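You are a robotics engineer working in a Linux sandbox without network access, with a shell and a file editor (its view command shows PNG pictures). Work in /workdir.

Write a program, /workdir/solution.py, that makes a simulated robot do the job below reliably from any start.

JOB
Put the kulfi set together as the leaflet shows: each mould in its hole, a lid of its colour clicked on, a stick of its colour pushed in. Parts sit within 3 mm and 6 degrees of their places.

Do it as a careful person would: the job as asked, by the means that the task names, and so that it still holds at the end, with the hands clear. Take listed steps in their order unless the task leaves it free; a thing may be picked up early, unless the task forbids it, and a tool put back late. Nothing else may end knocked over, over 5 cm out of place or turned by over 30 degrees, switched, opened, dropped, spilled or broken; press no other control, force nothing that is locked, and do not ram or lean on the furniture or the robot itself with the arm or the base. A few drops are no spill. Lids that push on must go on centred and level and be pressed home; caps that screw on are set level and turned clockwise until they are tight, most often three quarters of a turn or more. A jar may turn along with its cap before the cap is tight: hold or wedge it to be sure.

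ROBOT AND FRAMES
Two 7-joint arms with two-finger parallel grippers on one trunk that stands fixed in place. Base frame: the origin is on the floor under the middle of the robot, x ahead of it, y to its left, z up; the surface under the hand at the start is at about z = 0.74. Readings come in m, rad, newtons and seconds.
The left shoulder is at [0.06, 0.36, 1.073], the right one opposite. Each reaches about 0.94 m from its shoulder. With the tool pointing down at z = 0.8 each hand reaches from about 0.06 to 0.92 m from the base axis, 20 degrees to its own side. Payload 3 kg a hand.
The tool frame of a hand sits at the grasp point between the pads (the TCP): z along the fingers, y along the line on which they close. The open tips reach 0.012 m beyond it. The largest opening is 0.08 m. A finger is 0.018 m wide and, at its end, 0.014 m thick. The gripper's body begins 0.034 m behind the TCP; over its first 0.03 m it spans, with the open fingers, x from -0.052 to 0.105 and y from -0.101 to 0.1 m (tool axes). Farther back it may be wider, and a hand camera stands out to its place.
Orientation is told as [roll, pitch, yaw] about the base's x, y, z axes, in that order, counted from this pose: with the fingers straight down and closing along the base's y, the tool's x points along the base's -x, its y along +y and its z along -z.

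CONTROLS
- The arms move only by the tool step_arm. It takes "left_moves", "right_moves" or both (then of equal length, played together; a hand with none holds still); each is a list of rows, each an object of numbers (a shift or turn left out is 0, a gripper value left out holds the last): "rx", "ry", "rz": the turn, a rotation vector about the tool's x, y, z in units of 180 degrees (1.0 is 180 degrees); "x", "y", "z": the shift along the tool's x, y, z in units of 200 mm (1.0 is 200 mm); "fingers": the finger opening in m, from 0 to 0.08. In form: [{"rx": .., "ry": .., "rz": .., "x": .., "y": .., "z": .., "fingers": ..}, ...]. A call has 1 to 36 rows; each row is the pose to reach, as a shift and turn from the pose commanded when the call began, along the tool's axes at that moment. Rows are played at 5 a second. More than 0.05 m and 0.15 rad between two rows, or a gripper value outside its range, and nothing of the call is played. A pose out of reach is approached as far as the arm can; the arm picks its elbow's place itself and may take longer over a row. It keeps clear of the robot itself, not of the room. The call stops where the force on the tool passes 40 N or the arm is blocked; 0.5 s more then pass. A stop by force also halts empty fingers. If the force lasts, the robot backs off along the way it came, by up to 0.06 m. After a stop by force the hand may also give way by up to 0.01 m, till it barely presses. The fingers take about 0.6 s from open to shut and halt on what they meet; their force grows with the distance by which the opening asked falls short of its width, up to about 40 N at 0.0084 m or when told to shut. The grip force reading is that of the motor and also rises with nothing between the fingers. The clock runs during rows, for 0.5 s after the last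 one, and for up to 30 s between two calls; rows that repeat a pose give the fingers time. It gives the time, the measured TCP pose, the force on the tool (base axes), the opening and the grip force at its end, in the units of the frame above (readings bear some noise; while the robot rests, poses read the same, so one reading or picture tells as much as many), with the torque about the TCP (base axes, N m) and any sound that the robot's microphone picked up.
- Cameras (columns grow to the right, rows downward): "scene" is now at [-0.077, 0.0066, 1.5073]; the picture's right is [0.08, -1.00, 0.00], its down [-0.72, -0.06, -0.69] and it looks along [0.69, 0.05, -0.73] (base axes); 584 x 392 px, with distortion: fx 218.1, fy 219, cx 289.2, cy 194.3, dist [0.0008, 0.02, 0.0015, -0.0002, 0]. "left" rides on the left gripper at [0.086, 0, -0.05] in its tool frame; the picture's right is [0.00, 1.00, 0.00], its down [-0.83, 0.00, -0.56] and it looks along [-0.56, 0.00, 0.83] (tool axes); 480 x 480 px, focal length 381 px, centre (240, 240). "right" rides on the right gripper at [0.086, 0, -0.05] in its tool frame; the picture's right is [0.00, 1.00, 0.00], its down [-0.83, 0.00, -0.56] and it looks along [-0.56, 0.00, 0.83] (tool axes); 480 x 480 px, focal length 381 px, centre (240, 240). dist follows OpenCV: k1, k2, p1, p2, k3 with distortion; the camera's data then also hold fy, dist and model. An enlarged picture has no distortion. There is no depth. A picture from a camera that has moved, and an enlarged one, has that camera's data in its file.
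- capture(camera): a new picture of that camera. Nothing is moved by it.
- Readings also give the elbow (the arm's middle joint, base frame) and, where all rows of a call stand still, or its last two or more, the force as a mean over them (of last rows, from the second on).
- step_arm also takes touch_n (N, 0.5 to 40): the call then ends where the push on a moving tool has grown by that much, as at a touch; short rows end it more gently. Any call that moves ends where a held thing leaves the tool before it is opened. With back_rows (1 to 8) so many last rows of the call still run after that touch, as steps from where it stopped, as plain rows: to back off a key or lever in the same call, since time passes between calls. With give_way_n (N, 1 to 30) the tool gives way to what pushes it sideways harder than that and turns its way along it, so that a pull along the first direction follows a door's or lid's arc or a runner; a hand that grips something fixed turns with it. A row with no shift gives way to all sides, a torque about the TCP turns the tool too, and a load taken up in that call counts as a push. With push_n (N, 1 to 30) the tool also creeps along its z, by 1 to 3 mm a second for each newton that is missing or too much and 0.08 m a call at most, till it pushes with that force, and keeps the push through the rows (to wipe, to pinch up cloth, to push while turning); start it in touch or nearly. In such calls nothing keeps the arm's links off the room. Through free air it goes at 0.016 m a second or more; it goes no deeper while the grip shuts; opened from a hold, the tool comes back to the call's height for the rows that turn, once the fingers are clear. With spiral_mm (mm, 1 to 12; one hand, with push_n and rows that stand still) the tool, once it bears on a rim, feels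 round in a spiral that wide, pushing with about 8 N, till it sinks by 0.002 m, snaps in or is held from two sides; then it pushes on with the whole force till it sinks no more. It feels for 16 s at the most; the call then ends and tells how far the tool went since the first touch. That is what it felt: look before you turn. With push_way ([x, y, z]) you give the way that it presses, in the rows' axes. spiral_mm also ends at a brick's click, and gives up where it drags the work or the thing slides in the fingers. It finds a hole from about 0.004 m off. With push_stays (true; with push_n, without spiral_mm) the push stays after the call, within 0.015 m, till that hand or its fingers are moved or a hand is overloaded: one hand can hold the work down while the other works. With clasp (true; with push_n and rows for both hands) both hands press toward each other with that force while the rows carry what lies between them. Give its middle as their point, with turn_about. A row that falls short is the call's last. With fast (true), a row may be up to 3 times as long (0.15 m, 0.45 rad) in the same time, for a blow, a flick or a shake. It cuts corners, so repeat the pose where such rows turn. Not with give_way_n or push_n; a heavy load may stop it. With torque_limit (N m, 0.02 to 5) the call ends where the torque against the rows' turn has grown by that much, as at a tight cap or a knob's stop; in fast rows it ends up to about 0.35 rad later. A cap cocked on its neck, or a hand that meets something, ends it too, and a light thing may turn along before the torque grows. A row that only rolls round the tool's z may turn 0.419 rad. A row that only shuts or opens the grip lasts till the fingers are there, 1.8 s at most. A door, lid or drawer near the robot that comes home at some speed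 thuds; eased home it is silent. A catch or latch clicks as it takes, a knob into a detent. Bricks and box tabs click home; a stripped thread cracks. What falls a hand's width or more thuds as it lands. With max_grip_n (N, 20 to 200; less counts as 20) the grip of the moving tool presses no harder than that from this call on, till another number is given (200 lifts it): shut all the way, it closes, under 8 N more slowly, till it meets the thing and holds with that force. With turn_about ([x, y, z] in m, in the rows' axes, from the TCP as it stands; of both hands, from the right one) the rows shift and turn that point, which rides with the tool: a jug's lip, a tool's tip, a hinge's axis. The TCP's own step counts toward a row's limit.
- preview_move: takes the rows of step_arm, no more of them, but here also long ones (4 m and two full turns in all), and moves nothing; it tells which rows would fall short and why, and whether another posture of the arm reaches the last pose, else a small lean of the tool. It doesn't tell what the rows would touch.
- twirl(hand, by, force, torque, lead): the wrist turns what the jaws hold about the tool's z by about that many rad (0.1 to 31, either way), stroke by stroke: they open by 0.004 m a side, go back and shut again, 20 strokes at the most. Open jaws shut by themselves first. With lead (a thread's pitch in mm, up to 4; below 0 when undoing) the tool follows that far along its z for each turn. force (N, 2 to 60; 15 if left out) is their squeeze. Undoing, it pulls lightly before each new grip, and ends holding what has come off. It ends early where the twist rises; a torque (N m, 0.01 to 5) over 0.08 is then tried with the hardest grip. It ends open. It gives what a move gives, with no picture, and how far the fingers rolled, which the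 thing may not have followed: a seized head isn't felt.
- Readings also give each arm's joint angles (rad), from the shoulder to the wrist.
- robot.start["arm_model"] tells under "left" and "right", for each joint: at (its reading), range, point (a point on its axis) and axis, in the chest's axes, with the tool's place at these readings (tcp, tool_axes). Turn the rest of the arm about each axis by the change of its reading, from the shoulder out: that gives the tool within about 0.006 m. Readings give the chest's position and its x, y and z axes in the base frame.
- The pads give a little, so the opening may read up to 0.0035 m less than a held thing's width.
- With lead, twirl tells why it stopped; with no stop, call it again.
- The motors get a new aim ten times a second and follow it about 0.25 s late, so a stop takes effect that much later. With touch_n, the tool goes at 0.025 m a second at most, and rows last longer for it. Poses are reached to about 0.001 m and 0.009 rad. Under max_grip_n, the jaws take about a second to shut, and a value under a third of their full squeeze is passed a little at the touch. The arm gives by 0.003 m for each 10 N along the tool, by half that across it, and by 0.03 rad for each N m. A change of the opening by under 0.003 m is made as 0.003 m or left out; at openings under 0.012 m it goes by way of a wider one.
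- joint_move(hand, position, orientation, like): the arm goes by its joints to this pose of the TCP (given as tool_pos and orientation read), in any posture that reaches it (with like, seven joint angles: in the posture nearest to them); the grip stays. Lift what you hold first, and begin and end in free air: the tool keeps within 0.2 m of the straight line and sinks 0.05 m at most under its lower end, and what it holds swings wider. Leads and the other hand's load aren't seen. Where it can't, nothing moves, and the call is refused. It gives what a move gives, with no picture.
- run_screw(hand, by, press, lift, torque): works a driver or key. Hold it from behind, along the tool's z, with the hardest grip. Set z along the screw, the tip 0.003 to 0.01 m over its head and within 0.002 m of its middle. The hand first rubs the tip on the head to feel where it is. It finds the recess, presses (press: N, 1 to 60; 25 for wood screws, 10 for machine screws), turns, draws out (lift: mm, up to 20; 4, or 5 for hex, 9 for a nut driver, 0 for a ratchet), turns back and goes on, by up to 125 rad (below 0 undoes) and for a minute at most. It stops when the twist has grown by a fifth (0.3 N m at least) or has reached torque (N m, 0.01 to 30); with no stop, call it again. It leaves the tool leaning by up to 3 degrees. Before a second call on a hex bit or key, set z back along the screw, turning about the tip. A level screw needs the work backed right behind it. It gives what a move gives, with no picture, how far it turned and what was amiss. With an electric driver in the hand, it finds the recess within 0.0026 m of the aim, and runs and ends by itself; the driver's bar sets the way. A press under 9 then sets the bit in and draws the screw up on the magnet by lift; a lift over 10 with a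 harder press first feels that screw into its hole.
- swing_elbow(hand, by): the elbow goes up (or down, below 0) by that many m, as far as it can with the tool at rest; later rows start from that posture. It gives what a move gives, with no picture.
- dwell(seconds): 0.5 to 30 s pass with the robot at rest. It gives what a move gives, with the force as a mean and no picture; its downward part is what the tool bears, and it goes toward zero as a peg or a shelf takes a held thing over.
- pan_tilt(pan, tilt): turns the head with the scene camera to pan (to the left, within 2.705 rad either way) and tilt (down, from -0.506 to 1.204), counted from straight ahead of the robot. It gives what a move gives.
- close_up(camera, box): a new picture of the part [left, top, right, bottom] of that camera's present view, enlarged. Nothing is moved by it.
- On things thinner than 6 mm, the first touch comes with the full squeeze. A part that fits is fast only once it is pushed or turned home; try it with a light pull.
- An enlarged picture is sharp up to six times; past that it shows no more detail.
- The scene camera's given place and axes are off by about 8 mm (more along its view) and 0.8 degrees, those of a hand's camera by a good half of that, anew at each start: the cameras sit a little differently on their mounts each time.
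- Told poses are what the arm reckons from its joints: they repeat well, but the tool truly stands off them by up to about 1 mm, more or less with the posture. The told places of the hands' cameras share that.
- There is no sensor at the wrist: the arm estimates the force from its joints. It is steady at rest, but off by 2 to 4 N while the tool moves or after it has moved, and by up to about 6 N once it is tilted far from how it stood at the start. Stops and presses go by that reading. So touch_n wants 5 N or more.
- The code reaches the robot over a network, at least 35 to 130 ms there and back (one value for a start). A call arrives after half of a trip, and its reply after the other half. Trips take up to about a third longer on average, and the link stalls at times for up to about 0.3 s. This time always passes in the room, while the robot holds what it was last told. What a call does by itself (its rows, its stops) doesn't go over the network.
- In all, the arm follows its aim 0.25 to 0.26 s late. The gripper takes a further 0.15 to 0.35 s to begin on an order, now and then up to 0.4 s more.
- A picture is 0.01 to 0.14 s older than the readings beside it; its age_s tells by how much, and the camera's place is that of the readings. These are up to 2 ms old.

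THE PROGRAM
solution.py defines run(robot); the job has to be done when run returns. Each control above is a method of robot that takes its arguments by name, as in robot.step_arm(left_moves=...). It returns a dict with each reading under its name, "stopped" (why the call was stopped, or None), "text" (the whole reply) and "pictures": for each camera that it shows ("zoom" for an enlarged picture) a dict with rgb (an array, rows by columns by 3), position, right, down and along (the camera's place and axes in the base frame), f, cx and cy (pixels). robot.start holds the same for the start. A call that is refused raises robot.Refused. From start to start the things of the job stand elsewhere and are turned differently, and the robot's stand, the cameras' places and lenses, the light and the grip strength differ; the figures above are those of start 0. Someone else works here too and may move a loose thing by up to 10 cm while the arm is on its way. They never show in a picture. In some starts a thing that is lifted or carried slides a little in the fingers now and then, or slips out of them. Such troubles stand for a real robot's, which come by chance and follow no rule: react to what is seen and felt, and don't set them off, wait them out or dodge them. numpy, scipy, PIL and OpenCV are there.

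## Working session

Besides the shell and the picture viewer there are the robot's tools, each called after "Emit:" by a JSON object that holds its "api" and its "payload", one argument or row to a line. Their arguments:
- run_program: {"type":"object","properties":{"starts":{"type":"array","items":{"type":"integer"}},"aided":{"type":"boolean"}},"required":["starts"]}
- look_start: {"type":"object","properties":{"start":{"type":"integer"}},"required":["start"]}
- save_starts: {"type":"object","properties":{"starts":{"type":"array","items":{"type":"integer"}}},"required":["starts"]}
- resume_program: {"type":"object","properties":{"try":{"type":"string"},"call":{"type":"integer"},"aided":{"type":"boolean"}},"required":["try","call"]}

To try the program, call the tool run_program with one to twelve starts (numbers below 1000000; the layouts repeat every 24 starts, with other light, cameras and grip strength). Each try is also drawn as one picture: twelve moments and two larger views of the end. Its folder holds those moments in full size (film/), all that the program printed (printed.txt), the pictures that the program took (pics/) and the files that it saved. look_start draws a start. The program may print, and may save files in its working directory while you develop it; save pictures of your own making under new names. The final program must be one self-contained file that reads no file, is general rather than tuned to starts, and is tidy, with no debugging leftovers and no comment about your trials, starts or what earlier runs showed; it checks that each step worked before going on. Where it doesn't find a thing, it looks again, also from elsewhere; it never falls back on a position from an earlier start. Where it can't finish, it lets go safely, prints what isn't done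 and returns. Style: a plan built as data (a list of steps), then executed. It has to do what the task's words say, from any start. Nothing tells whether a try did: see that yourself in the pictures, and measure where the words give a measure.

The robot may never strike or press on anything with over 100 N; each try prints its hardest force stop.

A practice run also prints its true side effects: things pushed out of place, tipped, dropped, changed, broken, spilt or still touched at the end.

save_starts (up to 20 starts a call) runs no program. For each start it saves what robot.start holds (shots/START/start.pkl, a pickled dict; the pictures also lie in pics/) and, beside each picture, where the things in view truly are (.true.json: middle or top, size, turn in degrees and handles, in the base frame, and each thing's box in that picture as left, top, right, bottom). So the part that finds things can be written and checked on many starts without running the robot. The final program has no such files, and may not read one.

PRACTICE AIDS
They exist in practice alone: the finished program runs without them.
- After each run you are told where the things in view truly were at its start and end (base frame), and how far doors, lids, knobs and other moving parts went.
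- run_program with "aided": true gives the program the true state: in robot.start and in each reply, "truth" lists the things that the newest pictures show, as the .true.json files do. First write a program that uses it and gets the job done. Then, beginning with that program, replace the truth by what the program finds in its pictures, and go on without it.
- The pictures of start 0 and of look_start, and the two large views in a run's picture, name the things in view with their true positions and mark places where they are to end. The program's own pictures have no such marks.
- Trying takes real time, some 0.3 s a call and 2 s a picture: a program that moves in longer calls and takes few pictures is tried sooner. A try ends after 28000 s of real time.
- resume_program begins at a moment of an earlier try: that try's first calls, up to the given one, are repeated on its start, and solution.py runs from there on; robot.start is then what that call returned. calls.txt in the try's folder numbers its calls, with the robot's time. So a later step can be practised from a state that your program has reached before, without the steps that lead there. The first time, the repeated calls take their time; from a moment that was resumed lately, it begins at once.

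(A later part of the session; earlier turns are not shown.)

```bash
cd /workdir; cat src/e_job.py | head -290
```

```text
# ---------------------------------------------------------------- looking at the table

# Views of the whole table, for the left hand: the camera's x and y, the yaw and the tilt (degrees).
SURVEY = [(0.46, 0.00, 0, -14), (0.62, 0.06, 0, -2), (0.62, 0.15, 10, -14), (0.62, 0.34, 0, -14),
          (0.50, 0.50, -10, -14), (0.44, 0.26, 0, -14)]
# Views round a point: yaw and tilt (degrees), how far to miss it (ahead, left), the tool's height.
ROUND_VIEWS = [(-70, 0, -0.03, 0, 0.15), (-30, -20, 0, 0.04, 0.16), (0, 12, -0.05, -0.03, 0.15),
               (35, -20, 0.02, -0.03, 0.19), (70, 0, 0, 0.03, 0.14), (0, 0, -0.06, 0, 0.21)]
IN_SEAT = [0.0007, 0.0007, 0.004, 0.02, 0.02, 0]
KINDS = list(SHAPES)


class Bench:
    """What is known of the table, and the ways to find it out."""

    def __init__(self, robot):
        self.robot = robot
        self.hands = [Hand(robot, "left"), Hand(robot, "right")]
        self.stand = self.rack = self.leaflet = None
        self.colours = []               # of the holes, in the order of HOLES
        self.parts = {}                 # those in sight that no hand holds, by kind and colour
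        self.home = set()
        self.spots = np.zeros((0, 3))   # places on the table where a part may be put down
        self.busy = self.hands[0]       # the hand that was last sent somewhere
        self.surveys = 0
        self.surveyed = False           # nothing has been touched since the last survey

    def things(self, but=None):
        things = [self.stand, self.rack, self.leaflet, *self.parts.values()]
        return [thing for thing in things if thing and thing.key != but]

    def loose(self, *kinds):
        return [part for key, part in self.parts.items() if key not in self.home and part.kind in kinds]

    def round_seat(self, key):
        """The things that a hand has to keep clear of when it fits the part."""
        return [thing for thing in self.things(but=key) if thing.colour != key[1] or thing.key not in self.home]

    def holder(self):
        return next((hand for hand in self.hands if hand.load), None)

    def seat(self, key):
        kind, colour = key
        foot = self.stand.to_base(np.r_[HOLES[self.colours.index(colour)], SEATED_FOOT[kind]])
        return Thing(kind, colour, foot, sunk=0.0 if kind == "lid" else ENTRY[kind])

    def stands_in_seat(self, key):
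        """Whether the part has entered its seat, so that it only wants pressing."""
        if key not in self.parts or key in self.home or self.parts[key].lean > FALLEN:
            return False
        off = self.parts[key].foot - self.seat(key).foot
        return length(off[:2]) < 0.005 and off[2] < ENTRY[key[0]] / 2

    def count_home(self, key):
        self.home.add(key)
        self.parts[key] = self.seat(key)

    def set_stand(self, stand):
        self.stand = replace(stand, foot=np.r_[stand.foot[:2], TABLE], axes=turn(UP * stand.yaw))
        self.parts.update({key: self.seat(key) for key in self.home})

    def face_stand(self):
        """The empty stand is alike both ways round: the leaflet's top row is to go to its far side."""
        if not self.home and self.stand.axes[0, 1] < 0:
            self.set_stand(replace(self.stand, axes=turn(UP * np.pi) @ self.stand.axes))

    def park(self, hand):
        """Takes a hand out of the way; with a load it stays over the table."""
        rest = np.array([0.36, 0.55 * hand.sign, 1.12])
        if hand.load:
            rest = self.spots[length(self.spots - [0.6, 0.48 * hand.sign, TABLE]).argmin()] + 0.26 * UP
        if length(hand.pose.at - rest) > 0.02:
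            hand.travel(Pose(rest, DOWN), self.things())
            if hand.winding > 0.4:
                hand.unwind()

    def travel(self, hand, goal, fingers=None):
        self.park(self.hands[hand is self.hands[0]])
        if hand.winding > 1.4:
            self.park(hand)
        self.busy = hand
        hand.travel(goal, self.things(), fingers)

    def look(self, hand):
        return hand.look(self.things())

    def survey(self):
        """Pictures of the whole table, each time from somewhat else."""
        ahead, lift = [(0.0, 0), (0.04, 6), (-0.04, -8)][self.surveys % 3]
        self.surveys += 1
        views = []
        for hand in sorted(self.hands, key=lambda hand: -hand.pose.at[0]):
            for x, y, yaw, tilt in SURVEY:
                axes = tool_axes(np.radians(yaw) * hand.sign, np.radians(tilt + lift))
                camera = np.array([x + ahead, 0.02 + y * hand.sign, 1.21])
                self.travel(hand, hand.in_reach(Pose(camera - axes @ CAMERA_AT, axes)), None if hand.load else 0.08)
                views.append(hand.look([]))
        return views

    def look_round(self, point, hand=None):
        """Close pictures of a point from several sides."""
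        hand = hand or min(self.hands, key=lambda hand: length(point - hand.shoulder) + 0.15 * bool(hand.load))
        views = []
        for yaw, tilt, ahead, left, height in ROUND_VIEWS:
            yaw = np.clip(np.radians(yaw), *(hand.easy_yaw(point) + np.radians([-120, 120])))
            axes = tool_axes(yaw, np.radians(tilt))
            sight, camera = axes @ CAMERA_AXES[:, 2], axes @ CAMERA_AT
            at = point + turn(UP * yaw) @ [ahead, left, 0] - camera
            at += sight * (TABLE + height - at[2]) / sight[2]
            for back in (0.0, 0.04, 0.08, 0.14):
                pose = hand.over(Pose(at - back * unit(at - hand.shoulder), axes), floor_over(self.things()))
                if min(hand.spare_reach(pose.at, axes), hand.room(pose.at, axes, self.things())) > 0.013:
                    self.travel(hand, pose, None if hand.load else 0.08)
                    views.append(self.look(hand))
                    break
        return views

    def learn_table(self):
        """Calibrates the hand cameras on what they see, reads the leaflet and finds the set."""
        far = self.survey()
        stand = find_stand(far)
        maps = paint_maps(far, [stand])
        parts = [find_upright(key, far, maps) for key in itertools.product(KINDS[:2], COLOURS)]
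        parts = [part for part in parts if part]
        if not parts:
            raise Trouble("no parts are in sight")
        close = []
        for hand in self.hands[::-1]:
            nearest = min(parts, key=lambda part: length(part.foot - [0.62, 0.27 * hand.sign, TABLE]))
            close.append(self.look_round(nearest.middle, hand))
        views = far + close[0] + close[1]
        things = fit([stand] + parts, views, resting, (0.012, 0.008, 0.005, 0.003, 0.0015, 0.001), mounts=True)
        for own in close:
            supports = [thing.support for thing in fit(things, own, resting, (0.003, 0.0015, 0.001, 0.001), mounts=True)]
            if sum(share > 0.7 for share in supports) < 2:
                raise Trouble("the cameras could not be calibrated")

        readings = [reading for reading in map(read_leaflet, views) if reading]
        if not readings or any(colours != readings[0][0] for colours, _ in readings):
            raise Trouble("the leaflet could not be read")
        self.colours, self.leaflet = readings[0]
        self.set_stand(things[0])
        self.parts = {}
        self.find_all(far, KINDS)
        self.spots = find_spots(far, self.things())

    def find_all(self, views, from_afar=("mould", "stick")):
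        """Makes sure of everything that is known, and looks for the rest.

        A lid that may have fallen wants a close look: from afar it is alike either way up.
        """
        self.rack = find_rack(views)
        self.find_stand_again(views)
        for view in views:
            view.scene = [self.stand, self.rack]
        for part in fit(self.loose(*KINDS), views, resting) if self.loose(*KINDS) else []:
            self.parts[part.key] = part
            if part.support < SURE:
                del self.parts[part.key]
        if self.home:
            self.inspect_stand()
        maps = paint_maps(views, self.things())
        for key in self.missing():
            part = key[0] in from_afar and find_upright(key, views, maps)
            if part and part.support > (SURE if key[0] == "stick" else 0.65):
                self.parts[key] = part
        for key in self.missing():
            self.search(key, views)
        self.surveyed = True

    def missing(self):
        held = [hand.load.key for hand in self.hands if hand.load]
        return [key for key in itertools.product(KINDS, COLOURS) if key not in self.parts and key not in held]

    def find_stand_again(self, views):
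        """Of its old place and the likeliest new one, either way round, the one that it and its parts bear out."""
        found = find_stand(views)
        options = []
        for stand in (self.stand, found, replace(found, axes=turn(UP * np.pi) @ found.axes)):
            self.set_stand(stand)
            for view in views:
                view.scene = [self.stand] + [self.seat(key) for key in self.home]
            self.set_stand(fit([self.stand], views, resting, (0.003, 0.0015, 0.001))[0])
            seated = [support(self.seat(key), views, 0.003) for key in self.home]
            options.append((self.stand.support + sum(seated), self.stand))
        evidence, stand = max(options, key=lambda option: option[0])
        self.set_stand(stand)
        self.face_stand()
        if evidence < SURE:
            raise Moved("the stand was not found")

    def inspect_stand(self):
        """Looks at each stack from its top down: which parts are home, and which stand loosely in their seats."""
        views = self.look_round(self.stand.at(0.09))
        self.find_stand_again(views)
        for key in itertools.product(KINDS[::-1], COLOURS):
            seat, lid = self.seat(key), self.parts.get(("lid", key[1]))
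            hidden = key[0] == "mould" and key in self.home and (not lid or length(lid.foot - seat.at(0.08)) < 0.06)
            if hidden or key not in self.home.union(self.missing()):
                continue
            for view in views:
                view.scene = [self.stand] + [self.seat(other) for other in self.home]
            guesses = [replace(seat, foot=seat.foot + UP * rise) for rise in (0.0, 0.005, 0.010)]
            part = max(fit(guesses, views, IN_SEAT, (0.003, 0.0015, 0.001)), key=lambda guess: snugness(guess, views))
            rise = part.foot[2] - seat.foot[2]
            if part.support < SURE or rise > 0.004:
                self.home.discard(key)
                self.parts.pop(key, None)
            if part.support > 0.7 and rise < ENTRY[key[0]] / 2 and key not in self.home:
                self.parts[key] = part

    def search(self, key, views):
        """Looks closely at each unexplained spot of the part's colour."""
        for point in find_paint(key[1], views, paint_maps(views, self.things())):
            close = self.look_round(point)
            part = find_fallen(key, point, close, paint_maps(close, self.things()))
            if part and part.support > 0.7:
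                self.parts[key] = part
                return

    def sight(self, hand, thing, needed=True):
        """The thing as a new picture shows it.  Unless it is needed, it may be hidden."""
        view = self.look(hand)
        if not needed and view.shows(np.vstack(pieces(thing)), thing.key).mean() < 0.4:
            return thing
        seen = fit([thing], [view], close_by)[0]
        if seen.support < SURE:
            raise Moved(f"the {thing.name} is not where it was")
        view.scene = self.things(but=thing.key) + [seen]
        if needed and not self.surveyed and stray_paint(view, seen.middle):
            raise Moved(f"something has come near the {thing.name}")
        return seen

    def measure_seat(self, key, view):
        """Where the part has to go: a mould by the stand, the others by the part that takes them."""
        seat = self.seat(key)
        below = self.stand if key[0] == "mould" else self.seat((KINDS[KINDS.index(key[0]) - 1], key[1]))
        seen = fit([below], [view], close_by)[0]
        if seen.support < SURE:
            raise Moved(f"the {below.name} is not where it was")
        if not self.surveyed and stray_paint(view, seat.middle):
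            raise Moved(f"something has come near the seat of the {seat.name}")
        if key[0] == "mould":
            self.set_stand(seen)
        return replace(seat, foot=seen.to_base((seat.foot - below.foot) @ below.axes))


# ---------------------------------------------------------------- handling

GRIP_FORCE = {"mould": 28, "lid": 200, "stick": 200}           # N; 200 is the full squeeze
GIRTH = {"mould": 0.96, "lid": 1.0, "stick": 1.0}              # the thin moulds give in that grip
PRESS_FORCE = {"mould": 10, "lid": 26, "stick": 14}
LOOK_HEIGHT = {"mould": 0.107, "lid": 0.075, "stick": 0.107}   # of a held part over its seat
EASY = 1.0                                                     # the most that an easy grasp costs
# The leans at which a part may be let go on the table; what lies upside down is first laid on its side.
RESTS = {"mould": np.radians([0, 92.5]), "lid": np.radians([0, 20, 92.5]), "stick": [np.pi / 2]}
# Where a part is tried in turn: off its measured seat, along the hand's heading and across it.
TRIES = 0.001 * np.array([(0, 0), (0, 0), (-1, 0), (1, 0), (0, 1), (0, -1), (-2, 0), (2, 0)])


class Job(Bench):
    """The ways to take parts and to fit them."""

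    def backed(self, hand, pose, height):
        """The pose drawn back along the fingers, to where the camera sees its place from above the things."""
        height = max(height, hand.over(pose, floor_over(self.things())).at[2] - pose.at[2])
        return hand.in_reach(pose.shifted(pose.axes[:, 2] * height / pose.axes[2, 2]))

    def rise(self, hand):
        hand.go([hand.over(hand.pose, floor_over(self.things()))], step=0.025)

    def pick(self, grasp):
        hand, pose, part = grasp.hand, grasp.pose, self.parts[grasp.load.key]
        self.travel(hand, self.backed(hand, pose, 0.09), grasp.opening())
        for stage, height in enumerate((max(heights(part)[1] + 0.028, pose.at[2]), pose.at[2], None)):
            seen = self.sight(hand, part, needed=stage == 0)
            between = (pose.at - part.foot) @ part.axis
            pose = pose.shifted((seen.at(between) - part.at(between)) * [1, 1, 0])
            part = self.parts[part.key] = seen
            if height:
                hand.lower(pose.at_height(height))
        if length((pose.at - hand.pose.at)[:2]) > 0.001:
            hand.lower(pose.at_height(hand.pose.at[2]))
        self.surveyed = False
        hand.fingers(0.0 if grasp.margin > 0 else 2 * SPREAD, GRIP_FORCE[part.kind])
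        if not -0.005 < (hand.gap - grasp.width) * np.sign(grasp.margin) < 0.002:
            hand.fingers(grasp.opening())
            raise Moved(f"the fingers did not close on the {part.name}")
        load = hand.pose.to_tool(replace(self.parts.pop(part.key), sunk=0.0, girth=GIRTH[part.kind]))
        load.foot[1] -= load.at(between)[1]
```

```bash
cd /workdir; cat src/e_job.py | tail -n +291; cat src/f_run.py
```

```text
        hand.load, hand.grasp = load, grasp
        self.rise(hand)
        hand.measure_load(self.look(hand))

    def release(self, hand):
        part, hand.load = replace(hand.held, girth=1.0), None
        self.parts[part.key] = part
        hand.fingers(hand.grasp.opening(NARROW))
        self.rise(hand)

    def put_down(self, transfer):
        """Sets the load down on the table."""
        hand, goal = transfer.grasp.hand, transfer.goal
        self.travel(hand, self.backed(hand, hand.placing(goal, transfer.axes), 0.09))
        view = self.look(hand)
        hand.measure_load(view)
        if not self.surveyed and stray_paint(view, goal.middle):
            raise Moved(f"something lies where the {goal.name} was to go")
        pose = hand.placing(goal, transfer.axes)
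        hand.lower(pose.shifted(0.008 * UP))
        hand.follow([pose.shifted(-0.006 * UP)], step=0.0012, touch_n=TOUCH)
        self.surveyed = False
        self.release(hand)
        self.parts[goal.key] = self.sight(hand, settled(goal))

    def let_go(self, hand):
        """Leaves the load, however it is held, on the freest spot of the table, to be found anew."""
        room = clearance(self.spots, self.things(), 0.14) - 0.1 * length(self.spots - self.stand.foot)
        room -= length((self.spots - hand.shoulder)[:, :2]) > 0.75
        pose = Pose(self.spots[room.argmax()], DOWN)
        self.travel(hand, hand.over(pose, floor_over(self.things())))
        hand.follow([hand.over(pose, TABLE - 0.01)], step=0.01, touch_n=TOUCH)
        key = hand.load.key
        self.release(hand)
        raise Moved(f"the {self.parts.pop(key).name} had to be left in the open")

    def insert(self, transfer):
        """Lines the load up with its seat, lowers it in, presses it home and looks at it."""
        hand, key = transfer.grasp.hand, transfer.goal.key
        kind = key[0]
        yaw = turn(UP * bearing(transfer.axes[:, 1]))
        for ahead, across in TRIES:
            look = self.backed(hand, hand.placing(self.seat(key), transfer.axes), LOOK_HEIGHT[kind])
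            if kind == "stick":   # so that it does not show against its own lid
                look = hand.in_reach(look.shifted(0.035 * yaw[:, 0] * np.sign(yaw[:, 0] @ (hand.shoulder - look.at))))
            self.travel(hand, look)
            view = self.look(hand)
            hand.measure_load(view)
            seat = self.measure_seat(key, view)
            pose = hand.placing(seat, transfer.axes).shifted(yaw @ [across, ahead, 0])
            if angle_between(pose.axes[:, 2], transfer.axes[:, 2]) > 0.1:
                return   # it has turned in the fingers, so the way has to be planned anew
            hover = pose.shifted(UP * (ENTRY[kind] + 0.008))
            hand.go([pose.at_height(hand.pose.at[2])], step=0.02)
            if hand.follow([hover], touch_n=TOUCH):
                continue
            view = self.look(hand)
            if kind == "lid" and support(view.held, [view]) < SURE:
                continue   # it has slid on the way down
            if hand.follow([hover, hover, pose.shifted(-0.016 * UP)], step=0.01, touch_n=TOUCH):
                if hand.held.foot[2] - seat.foot[2] < ENTRY[kind] / 2:
                    break
        else:
            raise Trouble(f"the {seat.name} does not go in")
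        self.surveyed = False
        clicked = self.press(hand, PRESS_FORCE[kind])
        self.release(hand)
        if self.height_over_seat(hand, seat) < 0.0025 and (clicked or kind != "lid"):
            self.count_home(key)

    def height_over_seat(self, hand, part):
        """Looks at a part that has been pressed."""
        part = self.parts[part.key] = fit([part], [self.look(hand)], IN_SEAT)[0]
        if part.support < SURE:
            raise Moved(f"the {part.name} does not show in its seat")
        return part.foot[2] - self.seat(part.key).foot[2]

    @staticmethod
    def press(hand, force):
        """Presses straight down; tells whether a click has been heard."""
        heard = hand.heard
        hand.follow([hand.pose.shifted(-0.03 * UP)], step=0.0015, touch_n=force)
        return "snap" in heard + hand.heard

    def press_from_above(self, part):
        """Presses a part home with the shut fingertips."""
        best = cheapest(touches(self.hands, part, part.at(HEIGHT[part.kind]), TILTS[::2], self.things(but=part.key)))
        if not best:
            raise Trouble(f"no hand can press the {part.name}")
        hand = best.hand
        self.travel(hand, self.backed(hand, best.pose, 0.06), 0.0)
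        seen = self.sight(hand, part)
        hand.lower(best.pose.shifted(seen.foot - part.foot + 0.006 * UP))
        self.press(hand, PRESS_FORCE[part.kind] + 6)
        self.rise(hand)
        hand.fingers(0.08)
        if self.height_over_seat(hand, replace(seen, foot=np.r_[seen.foot[:2], self.seat(part.key).foot[2]])) < 0.004:
            self.count_home(part.key)

    # ------------------------------------------------------------ choosing the way

    def grasps(self, key, things):
        hand = self.holder()
        if hand:
            return [replace(hand.grasp, cost=0.0, pose=hand.pose, load=hand.load)]
        if key not in self.parts:
            raise Moved(f"the {key[1]} {key[0]} is not in sight")
        return [grasp for hand in self.hands for grasp in grasps(hand, self.parts[key], things)]

    def detour(self, key, future=()):
        """The easiest transfer to a free spot of the table from where the part can go on."""
        things = self.things(but=key)
        options = self.grasps(key, things)
        if not options:
            return None
        later = things + list(future)
        room = clearance(self.spots, later, 0.14)
        spans = np.array([length((self.spots - hand.shoulder)[:, :2]) for hand in self.hands])
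        found = []
        for lean in RESTS[key[0]]:
            if any(found) or (key in self.parts and lean > max(RESTS[key[0]][0], self.parts[key].lean - 0.3)):
                break
            for hand, span in zip(self.hands, spans):
                own = [grasp for grasp in options if grasp.hand is hand]
                merit = room - 0.3 * (spans.max(0) - 0.76).clip(0) - 0.3 * (span - 0.7).clip(0)
                merit[(span > 0.77) | (room < RADIUS[key[0]] + 0.025)] = -np.inf
                for _ in range(4 if own else 0):
                    spot = self.spots[merit.argmax()]
                    there = np.isfinite(merit.max()) and best_transfer(own, leaning(key, spot, lean), things)
                    if there:
                        again = [grasp for other in self.hands for grasp in grasps(other, settled(there.goal), later)]
                        then = (leaning(key, spot, RESTS[key[0]][-2]) if lean > np.pi / 2 else
                                leaning(key, spot, 0) if future else self.seat(key))
                        onward = best_transfer(again, then, self.round_seat(key))
                        found.append(onward and replace(there, cost=there.cost + onward.cost + 1))
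                    merit[length(self.spots - spot) < 0.07] = -np.inf
        return cheapest(found)

    def move_aside(self, key, future=()):
        for _ in range(2):
            transfer = self.detour(key, future)
            if not transfer:
                raise Trouble(f"found no way to move the {key[1]} {key[0]} aside")
            if self.holder():
                return self.put_down(transfer)
            self.pick(transfer.grasp)

    def make_way(self, parts, gone, coming):
        """Moves aside those of the parts that are far harder to take once things have gone and come."""
        for part in parts:
            now = self.things(but=part.key)
            then = [thing for thing in now if thing.key not in gone]
            then += [thing for thing in coming if thing.key != part.key]
            easiest = [min((grasp.cost for grasp in self.grasps(part.key, things)), default=np.inf)
                       for things in (now, then)]
            if easiest[1] > max(EASY, easiest[0] + 0.5) and self.detour(part.key, coming):
                self.move_aside(part.key, coming)

    def free_hands(self, but=None):
        """Puts down what is held; the part `but` is kept if it shows in the fingers."""
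        hand = self.holder()
        if not hand:
            return
        self.park(hand)
        try:
            hand.measure_load(self.look(hand))
        except Trouble:
            self.let_go(hand)
        if hand.load.key != but:
            transfer = self.detour(hand.load.key)
            self.put_down(transfer) if transfer else self.let_go(hand)

    def bring_out(self, key):
        """Gets a fallen part, for which there is no planned way, out into the open."""
        things = self.things(but=key)
        grasp = cheapest(self.grasps(key, things) or spreading_grasps(self.hands, self.parts[key], things))
        if grasp:
            if not self.holder():
                self.pick(grasp)
            self.let_go(grasp.hand)

    # ------------------------------------------------------------ the steps

    def draw_stand_near(self):
        """Brings the stand to where both hands reach its holes, if they do not already."""
        self.free_hands()
        fixtures = [self.rack, self.leaflet] + self.loose("stick")
        for _ in range(len(self.parts)):
            shift, twist, blocking = plan_stand(self.stand, self.hands, fixtures, self.loose("mould", "lid"))
            way = [replace(self.stand, foot=foot, axes=turn(UP * yaw))
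                   for foot, yaw in zip(*stand_way(self.stand, shift, twist))][2::2]
            if not blocking:
                break
            self.move_aside(blocking[0].key, way)
        if length(shift) + abs(twist) < 1e-6:
            return
        self.make_way(self.loose("mould", "lid"), [], way)
        hand, poses = plan_stand_grasp(self.stand, shift, twist, self.hands, self.things(but=self.stand.key))
        held = poses[0].to_tool(self.stand)
        self.travel(hand, self.backed(hand, poses[0], 0.10), STAND_OPENING)
        stand = self.stand
        for height in (0.03, 0.0):
            stand = self.sight(hand, stand)
            axes = stand.axes @ held.axes.T
            hand.lower(Pose(stand.foot - axes @ held.foot, axes).at_height(poses[0].at[2] + height))
        self.surveyed = False
        hand.fingers(0.0)
        if not 0.029 < hand.gap < 0.040:
            hand.fingers(STAND_OPENING)
            raise Moved("the fingers did not close on the stand")
        try:
            hand.go([pose.shifted(0.004 * UP) for pose in [hand.pose] + poses[1:]], step=0.015)
            hand.follow([hand.pose.shifted(-0.012 * UP)], step=0.0015, touch_n=TOUCH)
        finally:
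            self.set_stand(hand.pose.to_base(held))
            hand.fingers(STAND_OPENING)
        hand.go([hand.pose.shifted(0.1 * UP)], step=0.025)
        self.set_stand(self.sight(hand, self.stand))
        self.face_stand()

    def clear_stand(self):
        """Moves away the parts that the filled stand would keep the hands from."""
        self.free_hands()
        moulds, lids = ([self.seat((kind, colour)) for colour in self.colours] for kind in KINDS[:2])
        self.make_way(self.loose("lid"), [mould.key for mould in moulds], moulds + lids)
        self.make_way(self.loose("mould"), [], moulds)

    def assemble(self, kind, colour):
        key = kind, colour
        self.free_hands(but=key)
        for _ in range(12):
            if self.stands_in_seat(key):
                self.press_from_above(self.parts[key])
            if key in self.home:
                return
            direct = best_transfer(self.grasps(key, self.things(but=key)), self.seat(key), self.round_seat(key))
            transfer = direct if direct and direct.cost < 2.0 else cheapest([direct, self.detour(key)])
            if not transfer:
                if (self.parts.get(key) or self.holder().held).lean > FALLEN:
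                    self.bring_out(key)
                break
            if not self.holder():
                self.pick(transfer.grasp)
            elif transfer is direct:
                self.insert(transfer)
            else:
                self.put_down(transfer)
        raise Trouble(f"found no way to bring the {colour} {kind} to its seat")

    def check_set(self):
        """Looks the finished set over from all round."""
        count = len(self.home)
        self.inspect_stand()
        if len(self.home) < count:
            raise Moved("a part is no longer in its seat")

    def withdraw(self):
        self.free_hands()
        for hand in self.hands:
            self.park(hand)
# ---------------------------------------------------------------- the plan

ATTEMPTS = 10   # at each step


@dataclass
class Step:
    text: str
    action: callable
    part: tuple = ()   # the kind and colour of the part that it fits
    done: bool = False
    failures: int = 0

    def is_done(self, job):
        return self.part in job.home if self.part else self.done


def make_plan(colours):
    """The leaflet's steps: moulds, lids, sticks; of each the far row, then the near one, from the right."""
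    order = colours[2::-1] + colours[:2:-1]
    return [Step("draw the stand into reach", Job.draw_stand_near),
            Step("clear the room round the stand", Job.clear_stand),
            *[Step(f"fit the {colour} {kind}", Job.assemble, (kind, colour)) for kind in KINDS for colour in order],
            Step("check the finished set", Job.check_set)]


def next_step(job, remaining):
    """The first open step.  A part that gives trouble waits for the others of its kind, unless it is held."""
    first, hand = remaining[0], job.holder()
    alike = [step for step in remaining if step is first or (first.part and step.part[:1] == first.part[:1])]
    return min((step for step in alike if step.failures < ATTEMPTS), default=None,
               key=lambda step: -1 if hand and hand.load.key == step.part else step.failures // 3)


def carry_out(job, plan):
    """Does the steps, and does again what has come undone; gives those that stay open."""
    look_again = False
    while True:
        remaining = [step for step in plan if not step.is_done(job)]
        step = remaining and next_step(job, remaining)
        if not step:
            return remaining
        try:
            if look_again:
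                job.find_all(job.survey())
                look_again = False
            else:
                step.action(job, *step.part)
                step.done = True
        except (Trouble, job.robot.Refused) as trouble:
            print(f"{step.text}: {trouble}")
            step.failures += 1
            job.busy.setbacks.append(job.busy.pose)
            look_again = job.spots.size > 0 and (isinstance(trouble, Moved) or step.failures > 1)


def run(robot):
    job = Job(robot)
    remaining = carry_out(job, [Step("find the set and read the leaflet", Job.learn_table)])
    remaining = remaining or carry_out(job, make_plan(job.colours))
    remaining += carry_out(job, [Step("let go and take the hands away", Job.withdraw)])
    print("Not done: " + "; ".join(step.text for step in remaining) if remaining else "The kulfi set is put together.")
```

```bash
cd /workdir; cat src/a_head.py; cat src/d_planner.py
```

```text
"""Puts the kulfi set together as its leaflet shows.

The hand cameras survey the table, are calibrated on what they see, and read the
leaflet.  The stand is drawn to where both hands reach it well.  Then every mould,
lid and stick is looked at, picked, measured in the fingers, lined up with its seat,
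pressed home and checked.  The steps are the list that make_plan() builds.
"""
import itertools
from dataclasses import dataclass, field, replace

import cv2
import numpy as np
from scipy.spatial.transform import Rotation

# ---------------------------------------------------------------- the things (m)

TABLE = 0.74
UP = np.array([0.0, 0.0, 1.0])

# Hue (degrees) and least saturation, with the table taken as grey.
PAINTS = {"red": (3, 0.50), "yellow": (47, 0.58), "green": (123, 0.36), "blue": (219, 0.42),
          "purple": (272, 0.34), "pink": (337, 0.25), "wood": (27, 0.36)}
COLOURS = [name for name in PAINTS if name != "wood"]
LABEL = {name: i + 1 for i, name in enumerate(PAINTS)}
GREY, UNSEEN = 0, 255

# Each part is a stack of convex pieces, each piece a list of circles (radius, height).
SHAPES = {
    "mould": [[(0.0132, 0.0), (0.01375, 0.0006), (0.0216, 0.0793), (0.0212, 0.080)]],
    "lid": [[(0.0246, 0.0), (0.02493, 0.0003), (0.02493, 0.0106), (0.0241, 0.0114)],
            [(0.00785, 0.0114), (0.00785, 0.0178), (0.0076, 0.018)]],
    "stick": [[(0.0016, 0.0), (0.00287, 0.004), (0.00287, 0.058)],
              [(0.00637, 0.058), (0.00637, 0.089), (0.0055, 0.0912), (0.0034, 0.092)]],
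}
HEIGHT = {"mould": 0.080, "lid": 0.018, "stick": 0.092, "stand": 0.050, "rack": 0.040}
RADIUS = {"mould": 0.021, "lid": 0.025, "stick": 0.0065}
LOOSE_FOOT = {"mould": 0.0, "lid": 0.0, "stick": 0.005}        # over the table; sticks in the rack
SEATED_FOOT = {"mould": 0.008, "lid": 0.080, "stick": 0.040}   # over the table, when home
ENTRY = {"mould": 0.042, "lid": 0.008, "stick": 0.058}         # from meeting its seat to home
MOUTH_RADIUS, HOLLOW_RADIUS = 0.0196, 0.0215                   # of a mould, of a lid
LID_PLATE = 0.0114                                             # the height of a lid without its boss
FALLEN = 0.1                                                   # a part that leans more (rad) is not upright

RACK_HALF = np.array([0.140, 0.028])
STAND_HALF = np.array([0.108, 0.070])
BOXES = {"rack": RACK_HALF, "stand": STAND_HALF}
HOLE_RADIUS = 0.0187
HOLES = np.array([[i * 0.070, j * 0.035] for j in (1, -1) for i in (-1, 0, 1)])

# The leaflet leans back on a prop.  Its extent counts from the middle of its last panel.
LEAFLET_PITCH, LEAFLET_PANEL_Z, LEAFLET_LEAN = 0.0344, 0.043, np.radians(30)
LEAFLET_ACROSS, LEAFLET_UP = (-0.355, 0.085), (-0.05, 0.28)

WORK_AREA = (0.30, 1.06, -0.66, 0.80)   # x from, x to, y from, y to


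def turn(vector):
    return Rotation.from_rotvec(vector).as_matrix()


def unit(vector):
    return vector / np.linalg.norm(vector, axis=-1, keepdims=True)


def heading(angle):
    return np.array([np.cos(angle), np.sin(angle), 0.0])


def wrap(angle):
    return (angle + np.pi) % (2 * np.pi) - np.pi


def bearing(vector):
    return np.arctan2(vector[..., 1], vector[..., 0])


def length(vector):
    return np.linalg.norm(vector, axis=-1)


def angle_between(a, b):
    return float(np.arctan2(length(np.cross(a, b)), a @ b))


def swing(a, b):
    """The least turn that takes the direction a to b."""
    return turn(unit(np.cross(a, b) + [1e-12, 0, 0]) * angle_between(a, b))


class Trouble(Exception):
    """A step did not go as it should; it may be tried again."""


class Moved(Trouble):
    """Something is not where it was; the table has to be looked over."""


@dataclass
class Thing:
    """A part or the stand: the middle of its foot, and its axes (z is its own up)."""
    kind: str
    colour: str
    foot: np.ndarray
    axes: np.ndarray = field(default_factory=lambda: np.eye(3))
    support: float = 0.0   # share of its outline that the pictures bear out
    sunk: float = 0.0      # how much of it is hidden in a hole
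    girth: float = 1.0     # the share of its width that a grip leaves it

    @property
    def key(self):
        return self.kind, self.colour

    @property
    def name(self):
        return f"{self.colour} {self.kind}"

    @property
    def axis(self):
        return self.axes[:, 2]

    @property
    def lean(self):
        return angle_between(self.axis, UP)

    @property
    def level(self):
        """Whether it stands, on either end."""
        return np.sin(self.lean) < FALLEN

    @property
    def yaw(self):
        return float(bearing(self.axes[:, 0]))

    @property
    def middle(self):
        return self.at(HEIGHT[self.kind] / 2)

    def posed(self, middle, axis):
        return replace(self, foot=middle - axis * HEIGHT[self.kind] / 2, axes=swing(UP, axis))

    def at(self, height):
        return self.foot + self.axis * height

    def to_base(self, points):
        return self.foot + points * [self.girth, self.girth, 1] @ self.axes.T


@dataclass
class Pose:
    """A place and axes of a hand's tool."""
    at: np.ndarray
    axes: np.ndarray

    def shifted(self, by):
        return Pose(self.at + by, self.axes)

    def at_height(self, z):
        return self.shifted(UP * (z - self.at[2]))

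    def to_base(self, thing):
        return replace(thing, foot=self.at + self.axes @ thing.foot, axes=self.axes @ thing.axes)

    def to_tool(self, thing):
        return replace(thing, foot=(thing.foot - self.at) @ self.axes, axes=self.axes.T @ thing.axes)

    def turn_to(self, other):
        return Rotation.from_matrix(self.axes.T @ other.axes).as_rotvec()


def circle(radius, z, count=60):
    angles = np.linspace(0, 2 * np.pi, count, endpoint=False)
    return np.c_[radius * np.cos(angles), radius * np.sin(angles), np.full(count, z)]


def lattice(*spans):
    """Points that fill a box."""
    axes = [np.linspace(a, b, int(np.ceil((b - a) / 0.011)) + 1) for a, b in spans]
    return np.stack(np.meshgrid(*axes, indexing="ij"), -1).reshape(-1, 3)


def pieces(thing):
    """The thing's convex pieces as clouds of points in the base frame."""
    if thing.kind == "leaflet":
        return [thing.to_base(lattice(LEAFLET_ACROSS, LEAFLET_UP, (0, 0)))]
    if thing.kind in BOXES:
        corners = itertools.product((-1, 1), (-1, 1), (0, 1))
        return [thing.to_base(np.array(list(corners)) * [*BOXES[thing.kind], HEIGHT[thing.kind]])]
    return [thing.to_base(np.vstack([circle(*c) for c in piece])) for piece in SHAPES[thing.kind]]


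def heights(thing):
    """Those of its lowest and its highest point."""
    z = np.vstack(pieces(thing))[:, 2]
    return z.min(), z.max()


def set_on_table(thing):
    return replace(thing, foot=thing.foot + UP * (TABLE - heights(thing)[0]))


def leaning(key, spot, lean):
    return set_on_table(Thing(*key, spot).posed(spot, turn([0, lean, 0]) @ UP))


def settled(part):
    """A part that is let go on the table nearly upright comes to stand."""
    return leaning(part.key, part.middle, 0) if part.lean < 0.5 else part


def blocks_of(thing):
    """The room that a thing takes, as rounded blocks: x, y, yaw, half length, half width, radius, top."""
    if thing.kind == "leaflet":
        back = np.cross(UP, thing.axes[:, 0])
        rungs = np.linspace(*LEAFLET_UP, 17)
        return [[*(thing.to_base(np.array([np.mean(LEAFLET_ACROSS), low, 0])) + 0.05 * back)[:2], thing.yaw,
                 np.ptp(LEAFLET_ACROSS) / 2, 0.05, 0, thing.foot[2] + high * thing.axes[2, 1]]
                for low, high in zip(rungs, rungs[1:])]
    top = heights(thing)[1]
    if thing.kind in BOXES:
        return [[*thing.foot[:2], thing.yaw, *BOXES[thing.kind], 0, top]]
    if thing.kind == "lid" and thing.lean < FALLEN:
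        return [[*thing.middle[:2], 0, 0, 0, max(piece)[0], cloud[:, 2].max()]
                for piece, cloud in zip(SHAPES["lid"], pieces(thing))]
    half = HEIGHT[thing.kind] / 2 * np.sin(thing.lean)
    return [[*thing.middle[:2], bearing(thing.axis), half, 0, RADIUS[thing.kind], top]]


def floor_over(things):
    """A height at which a hand passes over all but the leaflet."""
    tops = [heights(thing)[1] for thing in things if thing.kind != "leaflet"]
    return max(tops, default=TABLE + 0.1) + 0.02


def clearance(points, things, enough=0.03):
    """How far each point is from the things, which are taken as solid down to the table."""
    flat = points.reshape(-1, 3)
    least = np.full(len(flat), enough)
    for x, y, yaw, half_x, half_y, radius, top in (block for thing in things for block in blocks_of(thing)):
        span = half_x + half_y + radius + enough
        near = np.flatnonzero((flat[:, 2] < top + enough) & (np.abs(flat[:, 0] - x) < span)
                              & (np.abs(flat[:, 1] - y) < span))
        local = np.abs((flat[near, :2] - [x, y]) @ turn(UP * yaw)[:2, :2]) - [half_x, half_y]
        aside = (length(local.clip(0)) - radius).clip(0)
        least[near] = np.minimum(least[near], np.hypot(aside, (flat[near, 2] - top).clip(0)))
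    return least.reshape(points.shape[:-1])


# ---------------------------------------------------------------- planning grasps

WIDE, NARROW = 0.007, 0.004                  # margins between an open finger and the part
STAND_OPENING = 0.055                        # puts a finger in each of two holes
SPREAD = 0.011                               # the opening at which the fingers fill a lid's hollow
TILTS = np.radians(np.arange(-60, 61, 2.5))
YAWS = np.radians(np.arange(0, 360, 10))


def awkwardness(hand, at, yaws, tilts, opening, things):
    """A cost for each pose of the hand: infinite out of reach or in collision, near 0 at ease."""
    axes = tool_axes(yaws, tilts)
    at = np.broadcast_to(at, axes.shape[:-1])
    reach = hand.spare_reach(at, axes)
    roll = np.abs(wrap(yaws - hand.easy_yaw(at)))
    possible = (reach > 0.003) & (roll < ROLL_RANGE - 0.3)
    room = np.zeros(reach.shape)
    if possible.any():
        tips = at[possible, None] + finger_cloud(opening) @ np.swapaxes(axes[possible], 1, 2)
        room[possible] = np.minimum(hand.room(at[possible], axes[possible], things), clearance(tips, things).min(1))
    cost = (2 * (1 - room / 0.014).clip(0) ** 2 + 2 * (1 - reach / 0.035).clip(0) ** 2
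            + 2 * tilts ** 2 + 0.02 * roll ** 2)
    for pose in hand.setbacks:
        unlike = np.sum((axes - pose.axes) ** 2, (-2, -1))
        cost = cost + 0.5 * np.exp(-unlike / 0.3) * (length(at - pose.at) < 0.16)
    return np.where(possible & (room > 0.002), cost, np.inf)


@dataclass
class Grasp:
    hand: Hand
    cost: float
    pose: Pose
    width: float
    load: Thing
    margin: float = WIDE   # below 0, the fingers spread inside the part

    def opening(self, margin=WIDE):
        return self.width + 2 * min(margin, self.margin)


@dataclass
class Transfer:
    """A grasp, and the tool's axes when it has brought the part to the goal."""
    grasp: Grasp
    cost: float
    goal: Thing
    axes: np.ndarray


def grips(part):
    """Where fingers take a part: (point, width, how far beyond the TCP, what the tips stay above, cost)."""
    ground = heights(part)[0]
    tops = TABLE + np.array([0, HEIGHT["rack"] + 0.001, HEIGHT["stand"] + 0.001])
    ground = next((top for top in tops if abs(top - ground) < 0.005), ground)
    if part.kind == "stick":
        places = [(0.076, 0.0)] if part.level else [(0.076, 0.0), (0.084, 0.5), (0.067, 0.5)]
        return [(part.at(height), 0.013, 0.0, ground, cost) for height, cost in places]
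    if part.kind == "mould":
        return [(part.at(0.072), 0.042, 0.0, ground, 0.0) if part.lean < 2.3 else
                (part.at(0.018), 0.031, 0.0, ground, 0.0)]
    if part.lean > FALLEN:
        return [(part.at(0.0055), 0.050, 0.007, ground, 0.0)]
    return [(part.at(0.0085), 0.050, 0.0, ground, 0.0), (part.at(0.015), 0.016, 0.0, ground + 0.010, 1.2)]


def grasps(hand, part, things):
    """For every tilt of the hand, its easiest grasps of the part."""
    tilts = TILTS[::2] if part.lean < FALLEN else TILTS
    if part.level:
        choices = [YAWS]
    else:   # the fingers close across the part's axis
        choices = bearing(part.axis) + np.array([[0], [np.pi]])
    found = []
    for (point, width, depth, ground, extra), yaws in itertools.product(grips(part), choices):
        axes = tool_axes(yaws, tilts[:, None])
        at = point - depth * axes[..., 2]
        lowest = ground + 0.0018 + 0.012 * np.cos(tilts) + 0.009 * np.abs(np.sin(tilts))
        at[..., 2] = np.maximum(at[..., 2], lowest[:, None])
        for margin, risk in ((WIDE, 0.0), (NARROW, 1.5)):
            costs = awkwardness(hand, at, yaws, tilts[:, None], width + 2 * margin, things) + extra + risk
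            for row, column in enumerate(costs.argmin(1)):
                if np.isfinite(costs[row, column]):
                    pose = Pose(at[row, column], axes[row, column])
                    found.append(Grasp(hand, costs[row, column], pose, width, pose.to_tool(part), margin))
            if costs.min() < 1.5:
                break
    return found


def touches(hands, part, tips, tilts, things):
    """For every hand and tilt, the easiest pose that has the shut fingertips at the point `tips`."""
    found = []
    for hand, tilt in itertools.product(hands, tilts):
        axes = tool_axes(YAWS, tilt)
        at = tips - axes @ [0.009 * np.sign(round(tilt, 2)), 0, 0.012]
        costs = awkwardness(hand, at, YAWS, tilt, 0.0, things)
        if np.isfinite(costs.min()):
            pose = Pose(at[costs.argmin()], axes[costs.argmin()])
            found.append(Grasp(hand, costs.min(), pose, 0.0, pose.to_tool(part), 0.0))
    return found


def spreading_grasps(hands, part, things):
    """Those that take an upturned lid from within; they need no room round it."""
    if part.kind != "lid" or part.lean < np.pi - 0.25:
        return []
    return [replace(touch, width=SPREAD, margin=-SPREAD / 2) for touch in touches(hands, part, part.at(0.006), [0.0], things)]


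def best_transfer(options, goal, things):
    """The easiest way to the goal, of which the place and the lean count, with one of the grasps."""
    best = None
    for grasp in sorted(options, key=lambda option: option.cost):
        if best and best.cost < grasp.cost:
            break
        upright = np.arctan2(-grasp.load.axis[0], -grasp.load.axis[2])
        tilt = upright - np.sign(upright) * goal.lean
        if abs(tilt) <= TILTS.max() + 0.1:
            axes = tool_axes(YAWS, tilt)
            at = goal.middle - axes @ grasp.load.middle
            costs = grasp.cost + awkwardness(grasp.hand, at, YAWS, tilt, grasp.opening(NARROW), things)
            k = costs.argmin()
            if costs[k] < (best.cost if best else np.inf):
                axis = heading(YAWS[k]) * np.sign(upright) * np.sin(goal.lean) + UP * np.cos(goal.lean)
                best = Transfer(grasp, costs[k], goal.posed(goal.middle, axis), axes[k])
    return best


def cheapest(options):
    return min(filter(None, options), key=lambda option: option.cost, default=None)


def stand_rim(foot, yaw):
    """Points round the foot of the stand, for any number of its places."""
    edge = lattice((-STAND_HALF[0], STAND_HALF[0]), (-STAND_HALF[1], STAND_HALF[1]), (0, 0))
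    edge = edge[np.isclose(np.abs(edge[:, :2]), STAND_HALF).any(1)][::2]
    return foot[..., None, :] + edge @ np.swapaxes(tool_axes(yaw) @ DOWN, -1, -2)


def stand_way(stand, shift, twist):
    """The stand's places on its way: the feet and the yaws."""
    shares = np.linspace(0, 1, 9)
    return stand.foot + shares[:, None] * shift, stand.yaw + shares * twist


def plan_stand(stand, hands, fixtures, parts):
    """Where both hands reach all holes with ease: the shift, the twist and the parts in the way."""
    steps = np.arange(-12, 13) * 0.015
    moves = np.array([(x, y, 0, twist) for x in steps[steps < 0.05] for y in steps
                      for twist in np.radians(np.arange(-90, 91, 10))])
    holes = np.c_[HOLES, np.zeros(len(HOLES))] @ np.swapaxes(tool_axes(stand.yaw + moves[:, 3]) @ DOWN, 1, 2)
    holes += (stand.foot + moves[:, :3])[:, None]
    costs = 3 * length(moves[:, :3]) + 0.15 * np.abs(moves[:, 3]) + 0.3 * (length(moves) > 1e-6)
    for hand in hands:
        costs += np.mean(((length((holes - hand.shoulder)[..., :2]) - 0.77).clip(0) / 0.035) ** 2, axis=1)
    rims = stand_rim(stand.foot + moves[:, :3], stand.yaw + moves[:, 3])
    front = min(thing.foot[0] for thing in fixtures + parts) - 0.02
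    costs[(clearance(rims, fixtures).min(1) < 0.014) | (rims[..., 0].min(1) < front)] += 1e3
    still = length(moves).argmin()
    best = costs[still] % 1e3, np.zeros(3), 0.0, []
    for k in np.argsort(costs)[:1500]:
        if costs[k] >= best[0]:
            break
        feet, yaws = stand_way(stand, moves[k, :3], moves[k, 3])
        rims = stand_rim(feet, yaws)
        room = clearance(rims, fixtures).min(1)
        if room[1:].min() < min(0.012, room[0]):
            continue
        swept = [replace(stand, foot=foot, axes=turn(UP * yaw)) for foot, yaw in zip(feet[1:], yaws[1:])]
        room = clearance(np.array([part.middle for part in parts]) * [1, 1, 0], swept, 0.1)
        blocking = [part for part, free in zip(parts, room) if free < RADIUS[part.kind] + 0.012]
        if costs[k] + 0.5 * len(blocking) < best[0]:
            best = costs[k] + 0.5 * len(blocking), moves[k, :3], moves[k, 3], blocking
    return best[1:]


def plan_stand_grasp(stand, shift, twist, hands, things):
    """A hand and its poses that carry the stand along its way by a web between two holes."""
    feet, yaws = stand_way(stand, shift, twist)
    options = []
    for hand, (a, b), sense, tilt in itertools.product(hands, itertools.combinations(HOLES, 2), (1, -1),
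                                                       np.radians([0, 10, 20, -10, -20])):
        if length(a - b) < 0.08:
            web = np.r_[(a + b) / 2, HEIGHT["stand"]]
            at = feet + tool_axes(yaws) @ DOWN @ web
            tool_yaws = yaws + bearing(a - b) + sense * np.pi / 2
            rolls = wrap(tool_yaws - hand.easy_yaw(at))
            if np.abs(np.diff(rolls)).max() < 1:
                cost = awkwardness(hand, at, tool_yaws, np.array(tilt), STAND_OPENING, things).max() + 8 * length(web[:2])
                options.append((cost, hand, [Pose(*pose) for pose in zip(at, tool_axes(tool_yaws, tilt))]))
    cost, hand, poses = min(options, key=lambda option: option[0])
    if not np.isfinite(cost):
        raise Trouble("no hand can take the stand")
    return hand, poses
```

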